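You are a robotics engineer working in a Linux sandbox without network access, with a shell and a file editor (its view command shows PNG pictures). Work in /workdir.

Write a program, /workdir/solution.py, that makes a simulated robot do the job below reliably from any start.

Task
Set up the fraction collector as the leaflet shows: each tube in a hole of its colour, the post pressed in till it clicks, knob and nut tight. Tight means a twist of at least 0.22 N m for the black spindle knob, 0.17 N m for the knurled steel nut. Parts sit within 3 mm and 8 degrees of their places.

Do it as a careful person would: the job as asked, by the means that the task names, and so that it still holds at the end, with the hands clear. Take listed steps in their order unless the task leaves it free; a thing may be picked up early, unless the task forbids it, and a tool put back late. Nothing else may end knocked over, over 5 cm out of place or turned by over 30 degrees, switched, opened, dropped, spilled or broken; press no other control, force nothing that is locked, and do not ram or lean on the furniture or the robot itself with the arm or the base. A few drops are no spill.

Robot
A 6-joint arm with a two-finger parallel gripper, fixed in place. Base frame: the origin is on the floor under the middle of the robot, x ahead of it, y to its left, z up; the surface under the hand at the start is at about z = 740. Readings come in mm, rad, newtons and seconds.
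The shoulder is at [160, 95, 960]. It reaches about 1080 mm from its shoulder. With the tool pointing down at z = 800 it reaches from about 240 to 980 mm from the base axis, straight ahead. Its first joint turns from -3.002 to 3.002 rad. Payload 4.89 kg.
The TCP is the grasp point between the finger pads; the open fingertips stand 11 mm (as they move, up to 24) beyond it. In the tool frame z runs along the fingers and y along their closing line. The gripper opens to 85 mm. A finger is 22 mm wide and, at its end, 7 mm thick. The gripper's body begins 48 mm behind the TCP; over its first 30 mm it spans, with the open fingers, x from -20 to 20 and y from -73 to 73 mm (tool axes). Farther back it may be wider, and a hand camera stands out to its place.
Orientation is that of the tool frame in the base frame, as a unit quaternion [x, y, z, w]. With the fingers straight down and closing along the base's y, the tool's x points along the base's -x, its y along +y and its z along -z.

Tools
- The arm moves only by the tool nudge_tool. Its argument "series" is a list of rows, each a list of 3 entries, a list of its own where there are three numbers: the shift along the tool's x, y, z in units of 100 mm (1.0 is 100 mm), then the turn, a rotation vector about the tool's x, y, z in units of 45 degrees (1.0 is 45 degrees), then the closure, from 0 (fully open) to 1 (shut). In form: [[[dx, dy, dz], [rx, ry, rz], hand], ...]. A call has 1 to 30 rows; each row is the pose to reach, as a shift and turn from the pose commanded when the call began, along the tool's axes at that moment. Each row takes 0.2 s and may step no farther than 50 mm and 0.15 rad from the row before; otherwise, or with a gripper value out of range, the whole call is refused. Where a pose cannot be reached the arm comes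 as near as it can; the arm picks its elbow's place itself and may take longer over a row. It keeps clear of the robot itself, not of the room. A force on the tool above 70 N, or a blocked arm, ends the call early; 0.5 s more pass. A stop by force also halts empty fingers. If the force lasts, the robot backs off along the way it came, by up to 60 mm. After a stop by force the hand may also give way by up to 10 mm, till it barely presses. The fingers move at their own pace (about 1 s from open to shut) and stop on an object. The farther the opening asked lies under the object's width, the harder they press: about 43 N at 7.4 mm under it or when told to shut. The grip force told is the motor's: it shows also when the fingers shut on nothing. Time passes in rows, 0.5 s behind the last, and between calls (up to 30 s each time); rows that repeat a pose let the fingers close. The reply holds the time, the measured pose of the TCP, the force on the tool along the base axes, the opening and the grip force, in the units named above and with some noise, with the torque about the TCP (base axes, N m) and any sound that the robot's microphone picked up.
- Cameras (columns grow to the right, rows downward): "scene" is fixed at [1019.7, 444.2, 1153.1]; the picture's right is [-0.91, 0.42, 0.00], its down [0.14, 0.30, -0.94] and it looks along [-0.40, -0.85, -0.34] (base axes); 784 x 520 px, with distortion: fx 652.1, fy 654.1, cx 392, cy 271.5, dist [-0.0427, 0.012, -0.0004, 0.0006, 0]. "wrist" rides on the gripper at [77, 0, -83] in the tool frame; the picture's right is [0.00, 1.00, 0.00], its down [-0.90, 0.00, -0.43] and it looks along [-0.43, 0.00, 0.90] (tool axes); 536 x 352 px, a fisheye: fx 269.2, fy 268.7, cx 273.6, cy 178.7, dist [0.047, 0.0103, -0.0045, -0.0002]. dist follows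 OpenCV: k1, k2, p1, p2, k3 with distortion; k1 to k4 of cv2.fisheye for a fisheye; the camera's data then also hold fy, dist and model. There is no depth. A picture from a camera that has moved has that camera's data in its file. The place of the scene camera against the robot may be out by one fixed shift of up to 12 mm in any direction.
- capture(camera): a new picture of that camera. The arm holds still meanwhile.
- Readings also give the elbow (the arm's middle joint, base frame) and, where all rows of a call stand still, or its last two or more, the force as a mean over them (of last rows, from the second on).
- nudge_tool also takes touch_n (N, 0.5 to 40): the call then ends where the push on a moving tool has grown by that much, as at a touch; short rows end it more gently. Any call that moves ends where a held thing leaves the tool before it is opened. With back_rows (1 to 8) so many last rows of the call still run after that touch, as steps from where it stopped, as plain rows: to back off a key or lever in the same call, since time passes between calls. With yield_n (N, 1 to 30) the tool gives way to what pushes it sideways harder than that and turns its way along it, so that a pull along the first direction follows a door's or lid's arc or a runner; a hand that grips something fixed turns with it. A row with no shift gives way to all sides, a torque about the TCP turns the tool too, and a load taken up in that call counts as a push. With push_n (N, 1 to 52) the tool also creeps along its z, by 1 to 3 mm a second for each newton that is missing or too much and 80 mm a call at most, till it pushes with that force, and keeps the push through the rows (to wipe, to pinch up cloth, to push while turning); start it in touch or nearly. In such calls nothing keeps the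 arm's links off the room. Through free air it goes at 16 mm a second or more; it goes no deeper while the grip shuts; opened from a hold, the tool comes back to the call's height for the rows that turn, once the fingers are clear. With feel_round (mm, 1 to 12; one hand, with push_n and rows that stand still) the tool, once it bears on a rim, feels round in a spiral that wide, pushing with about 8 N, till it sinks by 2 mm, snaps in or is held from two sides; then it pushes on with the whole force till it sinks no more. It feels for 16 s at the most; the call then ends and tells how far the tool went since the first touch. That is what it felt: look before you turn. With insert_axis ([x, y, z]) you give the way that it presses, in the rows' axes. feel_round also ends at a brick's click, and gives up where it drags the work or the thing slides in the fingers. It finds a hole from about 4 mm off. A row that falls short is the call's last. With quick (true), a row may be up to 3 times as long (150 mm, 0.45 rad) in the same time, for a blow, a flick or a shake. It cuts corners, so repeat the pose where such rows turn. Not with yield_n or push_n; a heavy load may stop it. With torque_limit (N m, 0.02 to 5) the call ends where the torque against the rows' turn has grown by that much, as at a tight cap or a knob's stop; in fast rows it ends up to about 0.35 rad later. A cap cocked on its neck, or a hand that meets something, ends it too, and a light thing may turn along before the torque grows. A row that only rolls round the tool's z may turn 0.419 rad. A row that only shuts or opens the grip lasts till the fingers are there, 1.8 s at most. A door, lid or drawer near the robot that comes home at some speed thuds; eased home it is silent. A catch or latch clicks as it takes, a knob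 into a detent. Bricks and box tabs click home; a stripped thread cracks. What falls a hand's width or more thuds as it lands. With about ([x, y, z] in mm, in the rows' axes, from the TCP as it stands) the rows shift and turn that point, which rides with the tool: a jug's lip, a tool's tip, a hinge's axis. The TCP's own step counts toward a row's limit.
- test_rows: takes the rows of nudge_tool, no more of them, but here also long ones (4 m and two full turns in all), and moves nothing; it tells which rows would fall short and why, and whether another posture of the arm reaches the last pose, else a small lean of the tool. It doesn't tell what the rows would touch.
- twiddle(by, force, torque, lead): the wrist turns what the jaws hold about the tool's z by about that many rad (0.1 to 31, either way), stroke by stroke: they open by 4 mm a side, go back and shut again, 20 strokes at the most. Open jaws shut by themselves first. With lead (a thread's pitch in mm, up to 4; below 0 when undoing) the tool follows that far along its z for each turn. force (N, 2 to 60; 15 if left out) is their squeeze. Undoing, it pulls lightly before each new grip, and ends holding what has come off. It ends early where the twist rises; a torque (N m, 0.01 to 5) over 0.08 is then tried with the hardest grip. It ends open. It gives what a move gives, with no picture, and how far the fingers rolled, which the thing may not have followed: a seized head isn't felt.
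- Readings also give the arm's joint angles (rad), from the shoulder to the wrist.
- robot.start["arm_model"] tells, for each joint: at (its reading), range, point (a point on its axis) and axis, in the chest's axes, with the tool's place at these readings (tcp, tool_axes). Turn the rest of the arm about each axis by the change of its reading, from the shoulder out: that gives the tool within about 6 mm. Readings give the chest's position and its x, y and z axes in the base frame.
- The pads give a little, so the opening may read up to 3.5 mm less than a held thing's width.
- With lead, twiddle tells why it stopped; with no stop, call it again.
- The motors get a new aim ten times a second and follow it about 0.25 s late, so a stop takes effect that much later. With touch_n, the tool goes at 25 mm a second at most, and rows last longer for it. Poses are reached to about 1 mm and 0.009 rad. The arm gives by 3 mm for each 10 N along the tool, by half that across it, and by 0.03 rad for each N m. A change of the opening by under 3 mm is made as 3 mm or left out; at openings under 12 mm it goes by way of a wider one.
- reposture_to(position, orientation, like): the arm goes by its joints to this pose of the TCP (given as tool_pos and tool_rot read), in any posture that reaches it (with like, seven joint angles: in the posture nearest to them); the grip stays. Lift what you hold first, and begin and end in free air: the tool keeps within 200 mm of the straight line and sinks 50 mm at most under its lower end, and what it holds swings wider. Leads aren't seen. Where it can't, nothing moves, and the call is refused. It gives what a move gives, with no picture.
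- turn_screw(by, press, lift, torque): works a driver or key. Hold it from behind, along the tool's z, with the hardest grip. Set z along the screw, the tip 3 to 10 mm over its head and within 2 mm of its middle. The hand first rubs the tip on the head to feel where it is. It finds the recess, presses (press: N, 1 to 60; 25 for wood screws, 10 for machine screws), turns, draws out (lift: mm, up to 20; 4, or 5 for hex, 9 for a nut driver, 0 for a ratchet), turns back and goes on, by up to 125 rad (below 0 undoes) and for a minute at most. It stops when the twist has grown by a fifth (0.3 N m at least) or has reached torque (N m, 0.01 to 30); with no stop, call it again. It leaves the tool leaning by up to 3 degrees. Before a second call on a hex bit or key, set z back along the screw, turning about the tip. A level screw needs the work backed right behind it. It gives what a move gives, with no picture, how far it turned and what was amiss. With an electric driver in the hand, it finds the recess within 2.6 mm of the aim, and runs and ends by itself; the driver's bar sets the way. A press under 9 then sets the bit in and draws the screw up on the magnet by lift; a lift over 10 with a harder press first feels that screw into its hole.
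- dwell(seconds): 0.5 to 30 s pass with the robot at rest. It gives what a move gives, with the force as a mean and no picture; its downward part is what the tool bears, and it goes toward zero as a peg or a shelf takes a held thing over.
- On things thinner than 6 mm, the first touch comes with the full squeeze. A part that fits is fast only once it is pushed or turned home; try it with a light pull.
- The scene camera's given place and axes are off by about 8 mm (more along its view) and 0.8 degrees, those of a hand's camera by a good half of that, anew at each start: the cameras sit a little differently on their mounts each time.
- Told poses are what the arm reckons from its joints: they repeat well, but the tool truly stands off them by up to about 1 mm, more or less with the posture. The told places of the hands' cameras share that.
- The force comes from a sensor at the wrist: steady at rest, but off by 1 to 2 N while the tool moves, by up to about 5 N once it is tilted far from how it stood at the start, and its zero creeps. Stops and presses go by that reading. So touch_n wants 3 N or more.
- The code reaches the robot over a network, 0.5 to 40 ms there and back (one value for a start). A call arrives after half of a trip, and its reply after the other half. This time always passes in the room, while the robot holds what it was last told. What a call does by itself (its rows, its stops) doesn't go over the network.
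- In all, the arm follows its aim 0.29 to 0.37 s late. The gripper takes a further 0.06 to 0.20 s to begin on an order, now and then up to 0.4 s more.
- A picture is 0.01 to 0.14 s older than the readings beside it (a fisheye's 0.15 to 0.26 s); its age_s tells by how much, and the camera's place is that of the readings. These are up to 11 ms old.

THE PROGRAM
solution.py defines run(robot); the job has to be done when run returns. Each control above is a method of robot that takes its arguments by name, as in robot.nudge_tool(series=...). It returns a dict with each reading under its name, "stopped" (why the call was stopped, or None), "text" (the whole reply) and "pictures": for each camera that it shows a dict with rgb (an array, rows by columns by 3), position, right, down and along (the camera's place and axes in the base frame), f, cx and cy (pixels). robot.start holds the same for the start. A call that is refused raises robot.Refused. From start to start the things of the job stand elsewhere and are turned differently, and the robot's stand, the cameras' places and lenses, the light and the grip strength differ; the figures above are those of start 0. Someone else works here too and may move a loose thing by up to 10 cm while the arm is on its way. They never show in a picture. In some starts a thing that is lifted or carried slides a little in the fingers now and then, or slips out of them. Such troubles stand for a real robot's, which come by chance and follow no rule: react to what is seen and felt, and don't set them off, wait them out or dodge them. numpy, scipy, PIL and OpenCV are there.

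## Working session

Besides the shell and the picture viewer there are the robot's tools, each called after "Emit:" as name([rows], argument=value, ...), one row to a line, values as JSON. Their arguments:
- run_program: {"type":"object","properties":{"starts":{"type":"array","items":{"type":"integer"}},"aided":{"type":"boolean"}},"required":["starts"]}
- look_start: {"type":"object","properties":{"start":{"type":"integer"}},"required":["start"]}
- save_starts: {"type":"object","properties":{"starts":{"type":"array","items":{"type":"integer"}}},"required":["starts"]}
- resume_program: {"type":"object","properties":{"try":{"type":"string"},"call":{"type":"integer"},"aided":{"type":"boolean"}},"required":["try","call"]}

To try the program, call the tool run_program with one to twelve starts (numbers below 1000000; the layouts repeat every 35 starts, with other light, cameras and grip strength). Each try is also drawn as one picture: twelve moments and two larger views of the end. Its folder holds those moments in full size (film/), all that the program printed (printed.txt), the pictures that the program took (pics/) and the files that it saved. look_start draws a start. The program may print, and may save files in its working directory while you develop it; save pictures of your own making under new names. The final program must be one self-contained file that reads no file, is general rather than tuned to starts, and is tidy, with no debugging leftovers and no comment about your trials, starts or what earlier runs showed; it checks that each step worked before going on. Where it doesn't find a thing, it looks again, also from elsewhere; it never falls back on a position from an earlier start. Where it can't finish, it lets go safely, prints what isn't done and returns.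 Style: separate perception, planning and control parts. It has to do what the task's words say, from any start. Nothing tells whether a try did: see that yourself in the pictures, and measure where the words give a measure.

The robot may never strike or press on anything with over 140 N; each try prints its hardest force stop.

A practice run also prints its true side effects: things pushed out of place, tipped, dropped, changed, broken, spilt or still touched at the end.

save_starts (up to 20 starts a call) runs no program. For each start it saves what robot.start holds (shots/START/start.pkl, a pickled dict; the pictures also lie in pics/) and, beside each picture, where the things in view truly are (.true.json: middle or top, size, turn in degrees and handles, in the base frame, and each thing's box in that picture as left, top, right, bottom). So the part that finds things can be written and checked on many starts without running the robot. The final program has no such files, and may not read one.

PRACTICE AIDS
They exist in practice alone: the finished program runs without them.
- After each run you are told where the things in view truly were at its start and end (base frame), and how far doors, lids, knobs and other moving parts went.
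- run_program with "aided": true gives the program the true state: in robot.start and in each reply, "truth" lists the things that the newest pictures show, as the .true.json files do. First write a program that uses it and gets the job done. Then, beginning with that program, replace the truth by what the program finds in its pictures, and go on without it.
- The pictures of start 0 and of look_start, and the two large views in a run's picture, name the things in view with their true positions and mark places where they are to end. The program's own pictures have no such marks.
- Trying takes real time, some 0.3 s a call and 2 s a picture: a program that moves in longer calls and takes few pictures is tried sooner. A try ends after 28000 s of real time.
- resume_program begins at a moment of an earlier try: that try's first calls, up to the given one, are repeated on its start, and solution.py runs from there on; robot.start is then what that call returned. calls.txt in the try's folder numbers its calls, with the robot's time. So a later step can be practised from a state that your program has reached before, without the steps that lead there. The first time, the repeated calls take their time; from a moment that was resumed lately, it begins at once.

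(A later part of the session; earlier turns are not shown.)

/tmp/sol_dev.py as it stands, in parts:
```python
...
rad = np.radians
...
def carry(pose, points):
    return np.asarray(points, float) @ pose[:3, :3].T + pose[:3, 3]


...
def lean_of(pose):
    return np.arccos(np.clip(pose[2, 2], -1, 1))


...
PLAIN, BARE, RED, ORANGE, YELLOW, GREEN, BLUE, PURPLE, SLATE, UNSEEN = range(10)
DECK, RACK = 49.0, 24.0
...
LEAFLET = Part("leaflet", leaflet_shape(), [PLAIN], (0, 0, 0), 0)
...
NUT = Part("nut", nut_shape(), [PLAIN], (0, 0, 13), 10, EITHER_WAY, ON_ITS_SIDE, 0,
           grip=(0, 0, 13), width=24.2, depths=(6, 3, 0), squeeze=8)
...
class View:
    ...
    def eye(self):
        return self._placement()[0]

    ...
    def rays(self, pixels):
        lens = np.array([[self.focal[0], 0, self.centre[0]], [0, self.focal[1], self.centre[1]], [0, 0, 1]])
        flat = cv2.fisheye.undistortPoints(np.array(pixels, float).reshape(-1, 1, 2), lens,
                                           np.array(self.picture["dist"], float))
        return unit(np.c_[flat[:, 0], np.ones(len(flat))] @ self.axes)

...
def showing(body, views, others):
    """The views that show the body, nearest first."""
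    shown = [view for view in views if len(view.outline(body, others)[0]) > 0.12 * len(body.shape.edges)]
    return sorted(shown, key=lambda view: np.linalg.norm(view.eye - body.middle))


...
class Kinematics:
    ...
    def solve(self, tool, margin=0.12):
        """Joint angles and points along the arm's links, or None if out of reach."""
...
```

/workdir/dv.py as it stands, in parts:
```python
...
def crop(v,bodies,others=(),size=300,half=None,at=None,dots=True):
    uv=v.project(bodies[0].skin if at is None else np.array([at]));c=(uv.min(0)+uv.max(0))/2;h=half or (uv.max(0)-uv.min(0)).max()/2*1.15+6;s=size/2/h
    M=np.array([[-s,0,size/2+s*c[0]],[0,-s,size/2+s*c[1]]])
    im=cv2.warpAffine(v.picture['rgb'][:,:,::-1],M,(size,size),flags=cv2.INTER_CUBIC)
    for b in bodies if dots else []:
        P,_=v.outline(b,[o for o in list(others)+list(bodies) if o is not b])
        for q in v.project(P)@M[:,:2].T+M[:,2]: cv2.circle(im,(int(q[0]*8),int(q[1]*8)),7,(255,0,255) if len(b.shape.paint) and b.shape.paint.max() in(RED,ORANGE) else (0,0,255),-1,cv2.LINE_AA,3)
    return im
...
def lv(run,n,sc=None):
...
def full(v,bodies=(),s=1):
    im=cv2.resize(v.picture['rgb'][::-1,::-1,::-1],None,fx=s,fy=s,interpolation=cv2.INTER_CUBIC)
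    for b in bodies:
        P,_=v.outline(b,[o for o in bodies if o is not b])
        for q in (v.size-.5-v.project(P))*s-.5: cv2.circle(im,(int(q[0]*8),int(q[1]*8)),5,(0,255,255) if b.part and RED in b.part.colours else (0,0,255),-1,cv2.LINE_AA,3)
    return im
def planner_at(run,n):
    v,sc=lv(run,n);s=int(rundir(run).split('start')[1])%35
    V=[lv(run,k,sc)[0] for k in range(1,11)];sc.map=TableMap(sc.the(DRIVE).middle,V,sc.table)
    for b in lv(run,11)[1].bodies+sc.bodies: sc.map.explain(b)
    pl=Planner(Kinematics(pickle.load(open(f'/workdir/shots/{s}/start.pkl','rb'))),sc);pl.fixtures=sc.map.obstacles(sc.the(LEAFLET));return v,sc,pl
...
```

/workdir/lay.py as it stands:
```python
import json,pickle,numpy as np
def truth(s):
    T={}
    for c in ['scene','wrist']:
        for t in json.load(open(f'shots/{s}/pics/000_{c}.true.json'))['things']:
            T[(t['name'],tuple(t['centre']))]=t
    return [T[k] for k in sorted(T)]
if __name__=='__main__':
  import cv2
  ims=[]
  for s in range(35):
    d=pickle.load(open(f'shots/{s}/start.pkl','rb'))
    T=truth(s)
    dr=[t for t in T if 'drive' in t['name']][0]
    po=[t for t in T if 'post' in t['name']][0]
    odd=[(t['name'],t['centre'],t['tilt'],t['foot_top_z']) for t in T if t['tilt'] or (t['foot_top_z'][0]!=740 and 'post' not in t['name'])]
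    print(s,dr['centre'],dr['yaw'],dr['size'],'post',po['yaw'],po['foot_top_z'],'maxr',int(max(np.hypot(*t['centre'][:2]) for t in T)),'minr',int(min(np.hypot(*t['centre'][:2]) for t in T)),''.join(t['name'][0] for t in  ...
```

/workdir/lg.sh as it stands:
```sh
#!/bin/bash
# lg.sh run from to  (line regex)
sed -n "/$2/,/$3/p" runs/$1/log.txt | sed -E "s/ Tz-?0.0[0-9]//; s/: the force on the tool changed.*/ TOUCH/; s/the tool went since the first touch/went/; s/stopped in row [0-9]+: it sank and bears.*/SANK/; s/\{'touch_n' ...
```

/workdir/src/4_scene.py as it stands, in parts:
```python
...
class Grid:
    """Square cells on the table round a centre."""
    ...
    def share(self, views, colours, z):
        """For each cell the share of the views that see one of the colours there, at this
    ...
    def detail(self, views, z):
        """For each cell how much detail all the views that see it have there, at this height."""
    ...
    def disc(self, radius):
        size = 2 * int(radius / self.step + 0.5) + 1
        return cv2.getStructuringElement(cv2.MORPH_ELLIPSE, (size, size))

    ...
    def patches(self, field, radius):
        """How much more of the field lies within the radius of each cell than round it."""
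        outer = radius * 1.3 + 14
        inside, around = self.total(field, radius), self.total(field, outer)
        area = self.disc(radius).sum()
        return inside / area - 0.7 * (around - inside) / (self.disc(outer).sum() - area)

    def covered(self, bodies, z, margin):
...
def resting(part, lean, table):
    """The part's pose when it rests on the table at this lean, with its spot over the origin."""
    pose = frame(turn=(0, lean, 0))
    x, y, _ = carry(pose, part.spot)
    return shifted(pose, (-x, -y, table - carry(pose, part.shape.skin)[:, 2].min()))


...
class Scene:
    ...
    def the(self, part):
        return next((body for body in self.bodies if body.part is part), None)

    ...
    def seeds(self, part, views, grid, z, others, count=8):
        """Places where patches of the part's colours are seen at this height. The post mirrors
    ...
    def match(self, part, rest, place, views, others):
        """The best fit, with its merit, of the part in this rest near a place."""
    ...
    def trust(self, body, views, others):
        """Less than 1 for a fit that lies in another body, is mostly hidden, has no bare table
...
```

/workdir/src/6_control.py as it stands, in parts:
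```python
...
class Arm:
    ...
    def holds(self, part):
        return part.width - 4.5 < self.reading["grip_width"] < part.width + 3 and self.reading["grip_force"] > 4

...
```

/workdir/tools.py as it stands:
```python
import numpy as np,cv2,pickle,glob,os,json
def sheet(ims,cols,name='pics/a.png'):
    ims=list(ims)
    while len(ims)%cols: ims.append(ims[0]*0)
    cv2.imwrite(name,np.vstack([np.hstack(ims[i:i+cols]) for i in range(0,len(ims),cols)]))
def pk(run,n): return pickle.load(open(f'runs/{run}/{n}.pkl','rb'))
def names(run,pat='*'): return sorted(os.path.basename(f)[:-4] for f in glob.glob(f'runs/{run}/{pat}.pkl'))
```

```bash
cd /workdir; export OMP_NUM_THREADS=1; cat > t27.py <<'E'
from dv import *
run='024_start71'
ims=[]
for n in (145,146,148,149,142,170):
    v,sc=lv(run,n); ims.append(full(v,(),0.8))
sheet(ims,3)
E
python t27.py; W=150 ./lg.sh 024_start71 "view 187 " "xxxx" | tail -12
```

```text
 view 195 450.4,471.8,246.5 h-34 t0.1
 search nut None 4s
 search nut nut(405.6,489.9,71.2 y-19.0 l86) 0.34 2s
 search nut None 4s
 grasp nut(405.6,489.9,71.2 y-19.0 l86) 408.5,488.7,90.7 h-22 t28.0 o37 1.5707963267948966 slack -3.6 2.2s
 .532 n10 478.6,586.3,158.5 h-26 t33.5 F[-1.5 -0.6 0.8] Tz0.15 w37.2/0
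 view 196 478.6,586.3,158.5 h-26 t33.5
 .534 n11 408.2,493.0,144.8 h-22 t29.3 F[-4.4 3.3 44.7] w47.2/16
 .535 n5 409.5,489.3,165.4 h-22 t28.2 F[-1.1 -1. 0.5] w37.2/0
!! TROUBLE the hand met something on its way
!! TROUBLE the nut could not be fitted
 .536 n19 362.0,422.2,329.3 h55 t0.1 F[0.5 0.2 0.7] w37.2/0
```

View /workdir/pics/a.png

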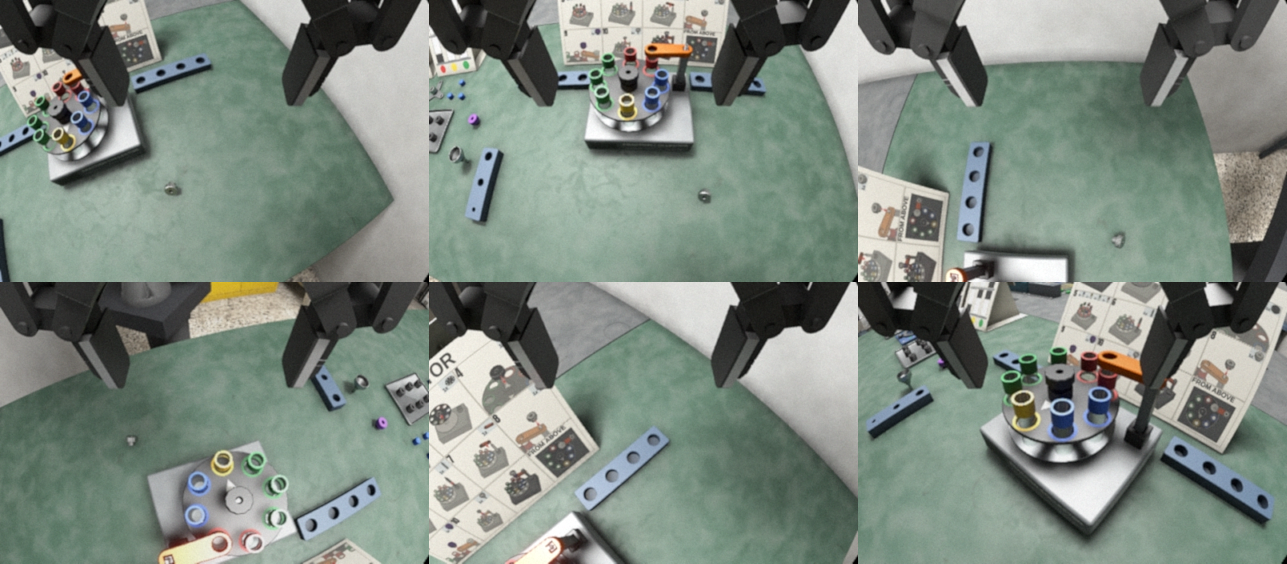

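```bash
cd /workdir; export OMP_NUM_THREADS=1; cat > t27.py <<'E'
from dv import *
run='024_start71'
v,sc,pl=planner_at(run,151)
V=[lv(run,k,sc)[0] for k in range(139,152)]
sc.bodies=[b for b in sc.bodies if b.part is not NUT]
# triangulate
def ray(v,uv): return v.eye,v.rays([v.size-1-np.array(uv)/0.8])[0]
R=[ray(V[6],(172,188)),ray(V[7],(705-429,196)),ray(V[9],(1118-858,239))]
A=sum(np.eye(3)-np.outer(d,d) for e,d in R);b=sum((np.eye(3)-np.outer(d,d))@e for e,d in R);p=np.linalg.solve(A,b);print(p,sc.table)
g=Grid(carry(sc.the(LEAFLET).pose,(0,-170,0)),560,4)
for lean in (0,180,90,75,60):
    rest=resting(NUT,rad(lean),sc.table)
    s=sc.seeds(NUT,V,g,carry(rest,NUT.spot)[2],sc.bodies,30)
    print(lean,[i for i,q in enumerate(s) if np.linalg.norm(q[:2]-p[:2])<15],len(s),end=' ')
    m,b=sc.match(NUT,rest,p,V,sc.bodies);print('%.2f'%m,b and (b.origin,np.degrees(lean_of(b.pose)),sc.trust(b,showing(b,V,sc.bodies)[:6],sc.bodies)))
    if lean==90:bb=b
ims=[]
for v in showing(bb,V,sc.bodies)[:6]:
    ims+=[crop(v,[bb],size=200,half=16,dots=False),crop(v,[bb],size=200,half=16)]
sheet(ims,6)
E
python t27.py
```

```text
[449.97  225.512 747.396] 738.9154221397304
0 [10] 30 0.27 (array([445.863, 226.859, 736.443]), np.float64(3.306651113363206e-06), 1.0)
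180 [8] 30 0.27 (array([448.587, 224.197, 755.414]), np.float64(179.99999829245272), 1.0)
90 [9] 30 0.23 (array([437.301, 221.535, 750.064]), np.float64(100.04848323717863), 1.0)
75 [9] 30 0.32 (array([458.774, 231.112, 744.183]), np.float64(70.00268435855709), 1.0)
60 [9] 30 0.32 (array([456.206, 230.216, 742.503]), np.float64(58.73476038340333), 1.0)
```

View /workdir/pics/a.png

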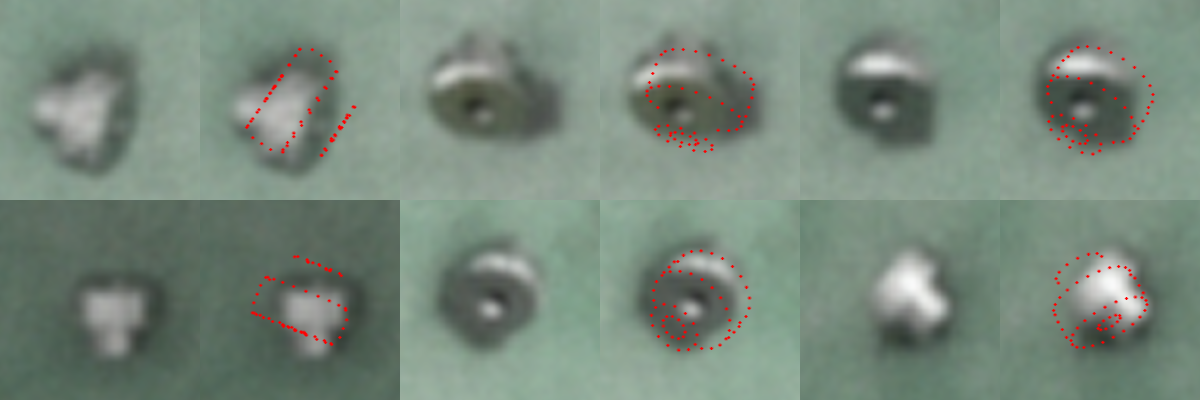

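```bash
cd /workdir; for d in runs/01[6-9]* runs/02*; do [ -f $d/log.txt ] && awk -v d=$d '/^== STEP/{s=$3" "$4} /left the tool/{print d, s, $1,$2,$3,$4,$5,$6}' $d/log.txt; done; ls -d runs/01[6-9]* runs/02* | wc -l; W=150 ./lg.sh 024_start73 "STEP tube disc" "view 28" | tail -22
```

```text
runs/020_start50 tube disc .60 t148 {'touch_n': 14} n6 756.7,175.2,58.8
runs/020_start50 knob call .89 t203 {'touch_n': 14} n6 538.7,270.8,60.2
runs/023_start60 tube disc .61 t162 n17 214.8,-540.5,178.0 h-74 t0.1
runs/023_start67 knob call .115 t318 n16 541.6,-377.0,179.3 h-36 t-0.1
runs/024_start71 nut call .333 t863 n16 661.8,410.6,197.0 h58 t-11.0
runs/024_start73 tube disc .65 t176 n19 288.2,613.4,181.4 h113 t-0.1
53
 grasp tube disc(484.1,350.4,-0.6 y-148.1) 484.1,350.4,31.0 h40 t0.0 o44 None slack 10.8 0.3s
 .57 n20 604.1,299.8,72.8 h40 t-0.1 F[0.6 0.8 0.6] w44.5/0
 view 25 604.1,299.8,72.8 h40 t-0.1
 .59 n13 484.0,351.4,60.4 h40 t-0.0 F[0.7 0.8 1. ] w44.5/0
 view 26 484.0,351.4,60.4 h40 t-0.0
 confirm [25, 26] 0.83 tube disc(484.2,350.3,-0.3 y-148.1) d [ 0.2 -0.1 0.3]
 grasp tube disc(484.2,350.3,-0.3 y-148.1) 484.2,350.3,31.3 h40 t0.0 o44 None slack 10.8 0.3s
 .61 n3 483.9,350.5,61.5 h39 t-0.0 F[0.3 1. 0.8] w44.5/0
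 .62 T5 n10 484.4,350.0,31.4 h39 t-0.0 F[-0.2 0.2 1.4] w44.5/0
 .63 n3 484.4,350.0,31.5 h39 t-0.0 F[-0.3 0.2 1.7] w31.6/33
 .64 T14 n6 484.8,349.5,81.7 h39 t-0.0 F[ 0.3 0.4 -0.8] w31.6/33
 .65 n19 288.2,613.4,181.4 h113 t-0.1 F[0.4 0.3 0.8] w19.5/0 stopped in row 15: the held thing left the tool; the commanded pose is now the measured o
!! TROUBLE the tube disc slipped out of the fingers
 grasp tube disc(288.3,613.5,-0.6 y0.0) 281.4,612.3,32.8 h10 t20.0 o44 None slack 3.9 5.4s
 .66 n28 272.2,633.9,111.7 h-50 t33.7 F[ 0.7 2.8 -0.4] Tz-0.15 w44.5/0
 view 27 272.2,633.9,111.7 h-50 t33.7
 .68 n13 281.6,612.2,75.9 h10 t21.1 F[-0.6 -3.1 29.7] Tz-0.13 w47.2/8
 .69 n5 282.3,611.9,102.7 h10 t19.9 F[-0. 1.2 0.1] w44.5/0
!! TROUBLE the hand met something on its way
 grasp tube disc(288.3,613.5,-0.6 y0.0) 281.4,612.3,32.8 h10 t20.0 o44 None slack 3.9 3.6s
 .70 n12 273.1,632.5,112.1 h-51 t34.0 F[0.2 1.7 0.1] Tz-0.10 w44.5/0
 view 28 273.1,632.5,112.1 h-51 t34.0
```

View /workdir/runs/024_start73/film.png

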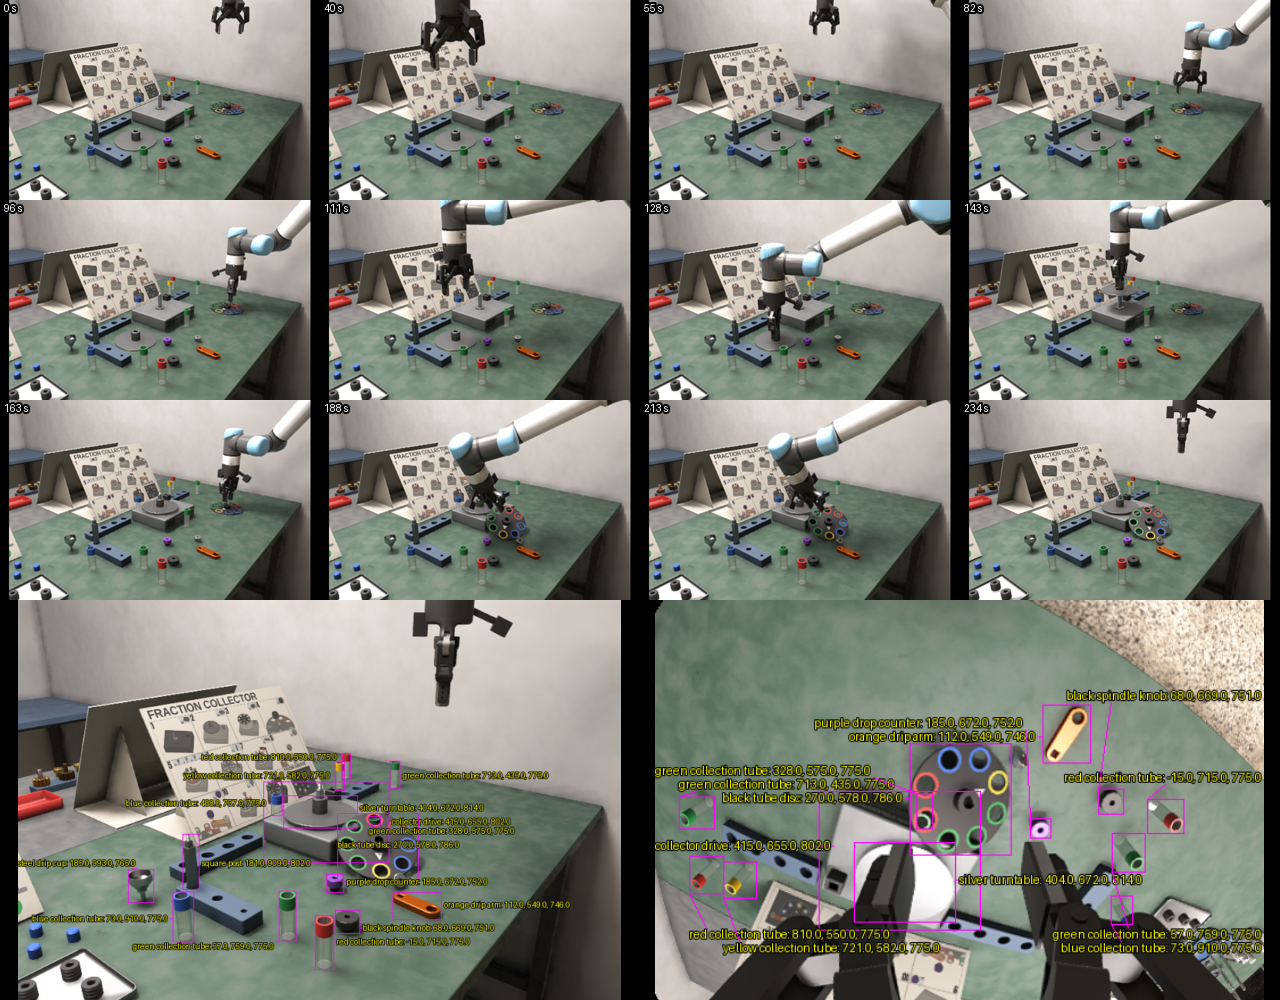

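```bash
cd /workdir; export OMP_NUM_THREADS=1; cat ed.py; cat > t27.py <<'E'
from dv import *
run='024_start71'
v,sc,pl=planner_at(run,102)
sc.bodies=[b for b in sc.bodies if b.part is not NUT]
ims=[]
g=sc.map.grid
S=[lv(run,k,sc)[0] for k in range(1,11)]
slate=g.share(S,[SLATE],sc.table+RACK)[0]
rack=cv2.morphologyEx((slate>0.5).astype(np.uint8),cv2.MORPH_CLOSE,g.disc(14))>0
rack=ndimage.binary_opening(rack,g.disc(10))
clear=ndimage.binary_erosion((sc.map.bare|sc.map.explained)&sc.map.holds(g.cells,10),iterations=2)
def show(f,s=1): return cv2.cvtColor(np.clip(f*255*s,0,255).astype(np.uint8)[::-1][60:-40,40:-40],cv2.COLOR_GRAY2BGR)
ims+=[show(rack*1.+0.4*clear)]
for R in (range(139,152),range(145,149),range(108,111)):
    V=[lv(run,k,sc)[0] for k in R];z=sc.table+10
    t=time.time()
    m=clear&~g.covered(sc.bodies,z,12)
    sh,seen=g.share(V,[BARE],z);d=g.detail(V,z)
    m&=seen>1
    a=g.patches((1-sh)*m,10)*m;b=g.patches(d*m,10)*m
    for f in (a,b):
        pk=(f==cv2.dilate(f,g.disc(30)))&(f>0.03)
        o=np.argsort(-f[pk])[:5];print([(tuple(c[:2].astype(int).tolist()),round(float(x),2)) for c,x in zip(g.cells[pk][o],f[pk][o])])
    ims+=[show((1-sh)*m),show(d*m,2)]
    print(time.time()-t)
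sheet(ims,4)
E
python t27.py
```

```text
def sub(f,a,b):
    s=open(f).read();assert s.count(a)==1,(f,a,s.count(a));open(f,'w').write(s.replace(a,b))
def between(f,a,z,b):
    s=open(f).read();i=s.index(a);j=s.index(z,i);open(f,'w').write(s[:i]+b+s[j:])
G,P,V,S,PL,C,J,H=['src/'+x+'.py' for x in '1_geometry 2_parts 3_vision 4_scene 5_planning 6_control 7_job dev_hook'.split()]
[((657, 403), 0.69), ((161, 591), 0.51), ((573, 863), 0.44), ((449, 227), 0.44), ((905, 523), 0.41)]
[((45, 979), 0.41), ((445, 227), 0.39), ((37, 747), 0.39), ((-102, 943), 0.39), ((109, 819), 0.36)]
1.8524749279022217
[((657, 403), 0.69), ((89, 675), 0.67), ((605, 483), 0.6), ((545, 567), 0.58), ((581, 531), 0.54)]
[((109, 815), 0.45), ((329, 691), 0.43), ((89, 671), 0.4), ((445, 227), 0.4), ((105, 999), 0.38)]
0.6449475288391113
[((657, 407), 0.69), ((657, 403), 0.69), ((445, 227), 0.66), ((461, 315), 0.41), ((905, 519), 0.37)]
[((449, 227), 0.41), ((777, 407), 0.32), ((469, -108), 0.26), ((817, 443), 0.26), ((657, 407), 0.26)]
0.4573202133178711
```

View /workdir/pics/a.png

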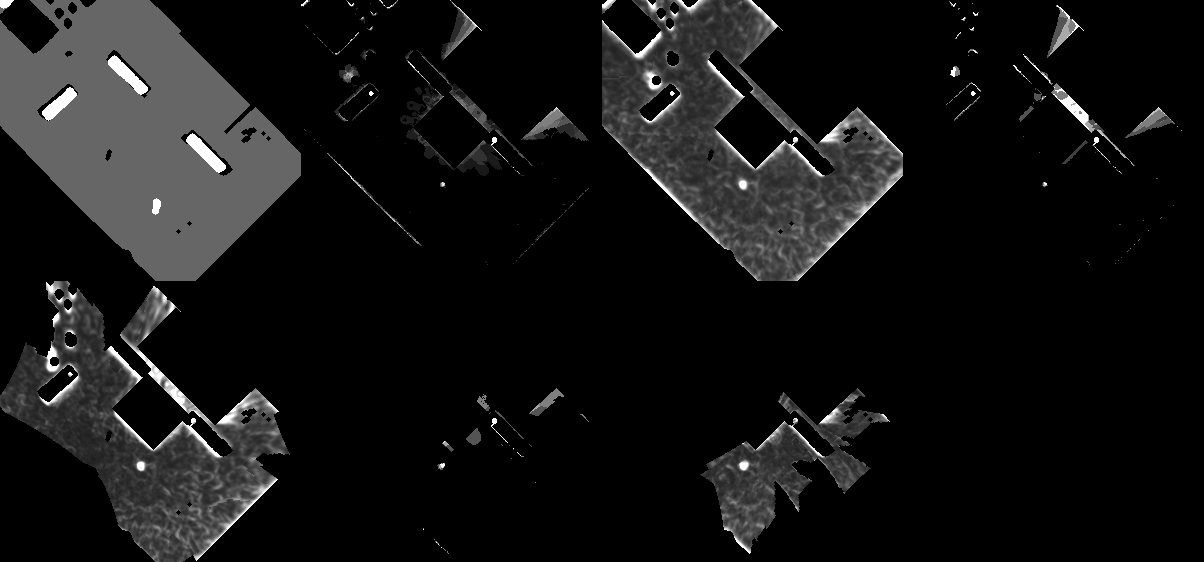

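```bash
cd /workdir; export OMP_NUM_THREADS=1; cat > t27.py <<'E'
from dv import *
run='024_start71'
v,sc,pl=planner_at(run,101)
sc.bodies=[b for b in sc.bodies if b.part is not NUT]
g=sc.map.grid
S=[lv(run,k,sc)[0] for k in range(1,11)]
slate=g.share(S,[SLATE],sc.table+RACK)[0]
rack=cv2.morphologyEx((slate>0.5).astype(np.uint8),cv2.MORPH_CLOSE,g.disc(14))>0
rack=ndimage.binary_opening(rack,g.disc(14))
clear=ndimage.binary_erosion((sc.map.bare|sc.map.explained)&~rack&sc.map.holds(g.cells,10),iterations=2)
for R in (range(139,152),range(145,149),range(108,111),range(139,145),range(170,174)):
    V=[lv(run,k,sc)[0] for k in R];z=sc.table+10
    m=clear&~g.covered(sc.bodies,z,12)
    sh,seen=g.share(V,[BARE],z);d=g.detail(V,z)
    m&=seen>1
    a=g.patches(1-sh,10)*m;b=g.patches(d,10)*m
    for f in (a,b,np.sqrt(np.maximum(a,0)*np.maximum(b,0))):
        pk=(f==cv2.dilate(f,g.disc(30)))&(f>0.03)
        o=np.argsort(-f[pk])[:5];print([(tuple(c[:2].astype(int).tolist()),round(float(x),2)) for c,x in zip(g.cells[pk][o],f[pk][o])])
    print()
E
python t27.py
```

```text
[((33, 991), 0.65), ((77, 951), 0.48), ((449, 227), 0.44), ((165, 855), 0.41), ((169, 911), 0.38)]
[((445, 227), 0.39), ((33, 747), 0.35), ((105, 819), 0.34), ((73, 787), 0.33), ((85, 943), 0.32)]
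[((449, 227), 0.41), ((33, 991), 0.39), ((81, 947), 0.38), ((169, 911), 0.35), ((165, 855), 0.35)]

[((77, 679), 0.68), ((169, 911), 0.48), ((81, 947), 0.48), ((173, 755), 0.47), ((161, 851), 0.45)]
[((445, 227), 0.4), ((161, 851), 0.36), ((105, 819), 0.35), ((173, 907), 0.34), ((357, 427), 0.33)]
[((161, 851), 0.4), ((169, 911), 0.4), ((445, 227), 0.4), ((85, 691), 0.4), ((81, 947), 0.34)]

[((445, 227), 0.66), ((457, 323), 0.41), ((865, 471), 0.26), ((601, 487), 0.26), ((925, 515), 0.25)]
[((449, 227), 0.41), ((765, 407), 0.33), ((473, -124), 0.3), ((1033, 403), 0.28), ((385, -32), 0.25)]
[((449, 227), 0.51), ((425, -80), 0.24), ((1013, 427), 0.2), ((373, -28), 0.18), ((761, 267), 0.18)]

[((33, 991), 0.66), ((81, 947), 0.49), ((449, 227), 0.48), ((257, 79), 0.46), ((49, 495), 0.43)]
[((449, 227), 0.4), ((89, 947), 0.36), ((77, 787), 0.32), ((109, 819), 0.31), ((45, 755), 0.3)]
[((449, 227), 0.44), ((89, 947), 0.41), ((29, 991), 0.39), ((165, 855), 0.33), ((81, 655), 0.32)]

[((321, 751), 0.59), ((245, 943), 0.57), ((445, 223), 0.56), ((-114, 463), 0.51), ((1, 355), 0.51)]
[((449, 227), 0.34), ((1, 351), 0.31), ((489, 891), 0.3), ((41, 311), 0.3), ((197, 579), 0.3)]
[((445, 223), 0.43), ((1, 355), 0.39), ((45, 311), 0.39), ((-110, 459), 0.35), ((241, 939), 0.33)]
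```

```bash
cd /workdir; export OMP_NUM_THREADS=1; cat > t27.py <<'E'
from dv import *
run='024_start71'
v,sc,pl=planner_at(run,101)
sc.bodies=[b for b in sc.bodies if b.part is not NUT]
g=sc.map.grid
S=[lv(run,k,sc)[0] for k in range(1,11)];z=sc.table+10
then=g.detail(S,z)*~sc.map.explained
for R in (range(139,152),range(145,149),range(108,111),range(139,145),range(170,174)):
    V=[lv(run,k,sc)[0] for k in R]
    m=sc.map.holds(g.cells,10)&~g.covered(sc.bodies,z,12)&sc.map.seen
    sh,seen=g.share(V,[BARE],z);d=g.detail(V,z)
    m&=seen>1
    for f in ((g.patches(d,10)-cv2.dilate(np.maximum(g.patches(then,10),0),g.disc(12)))*m,g.patches(np.maximum(d-cv2.dilate(then,g.disc(8)),0),10)*m):
        pk=(f==cv2.dilate(f,g.disc(30)))&(f>0.03)
        o=np.argsort(-f[pk])[:5];print([(tuple(c[:2].astype(int).tolist()),round(float(x),2)) for c,x in zip(g.cells[pk][o],f[pk][o])])
    print()
E
python t27.py
```

```text
[((445, 227), 0.34), ((161, 591), 0.16), ((317, 1075), 0.15), ((385, -40), 0.14), ((237, 1083), 0.11)]
[((445, 227), 0.34), ((385, -40), 0.17), ((165, 595), 0.14), ((833, 407), 0.14), ((317, 1075), 0.12)]

[((445, 227), 0.35), ((85, 695), 0.24), ((581, 515), 0.19), ((165, 755), 0.15), ((489, 583), 0.15)]
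[((445, 223), 0.33), ((577, 515), 0.31), ((85, 695), 0.25), ((521, 583), 0.22), ((165, 599), 0.17)]

[((449, 227), 0.36), ((389, -40), 0.18), ((473, -120), 0.14), ((541, 331), 0.11), ((557, 127), 0.09)]
[((449, 227), 0.35), ((385, -40), 0.2), ((413, -64), 0.18), ((477, -116), 0.13), ((545, 335), 0.11)]

[((449, 227), 0.35), ((161, 591), 0.19), ((313, 1067), 0.16), ((825, 407), 0.12), ((109, 551), 0.12)]
[((449, 227), 0.35), ((157, 591), 0.18), ((833, 407), 0.15), ((341, 215), 0.13), ((317, 1075), 0.12)]

[((449, 227), 0.29), ((93, 535), 0.24), ((17, 347), 0.23), ((489, 891), 0.22), ((-70, 431), 0.22)]
[((449, 223), 0.29), ((13, 347), 0.27), ((49, 311), 0.27), ((93, 535), 0.26), ((-66, 431), 0.25)]
```

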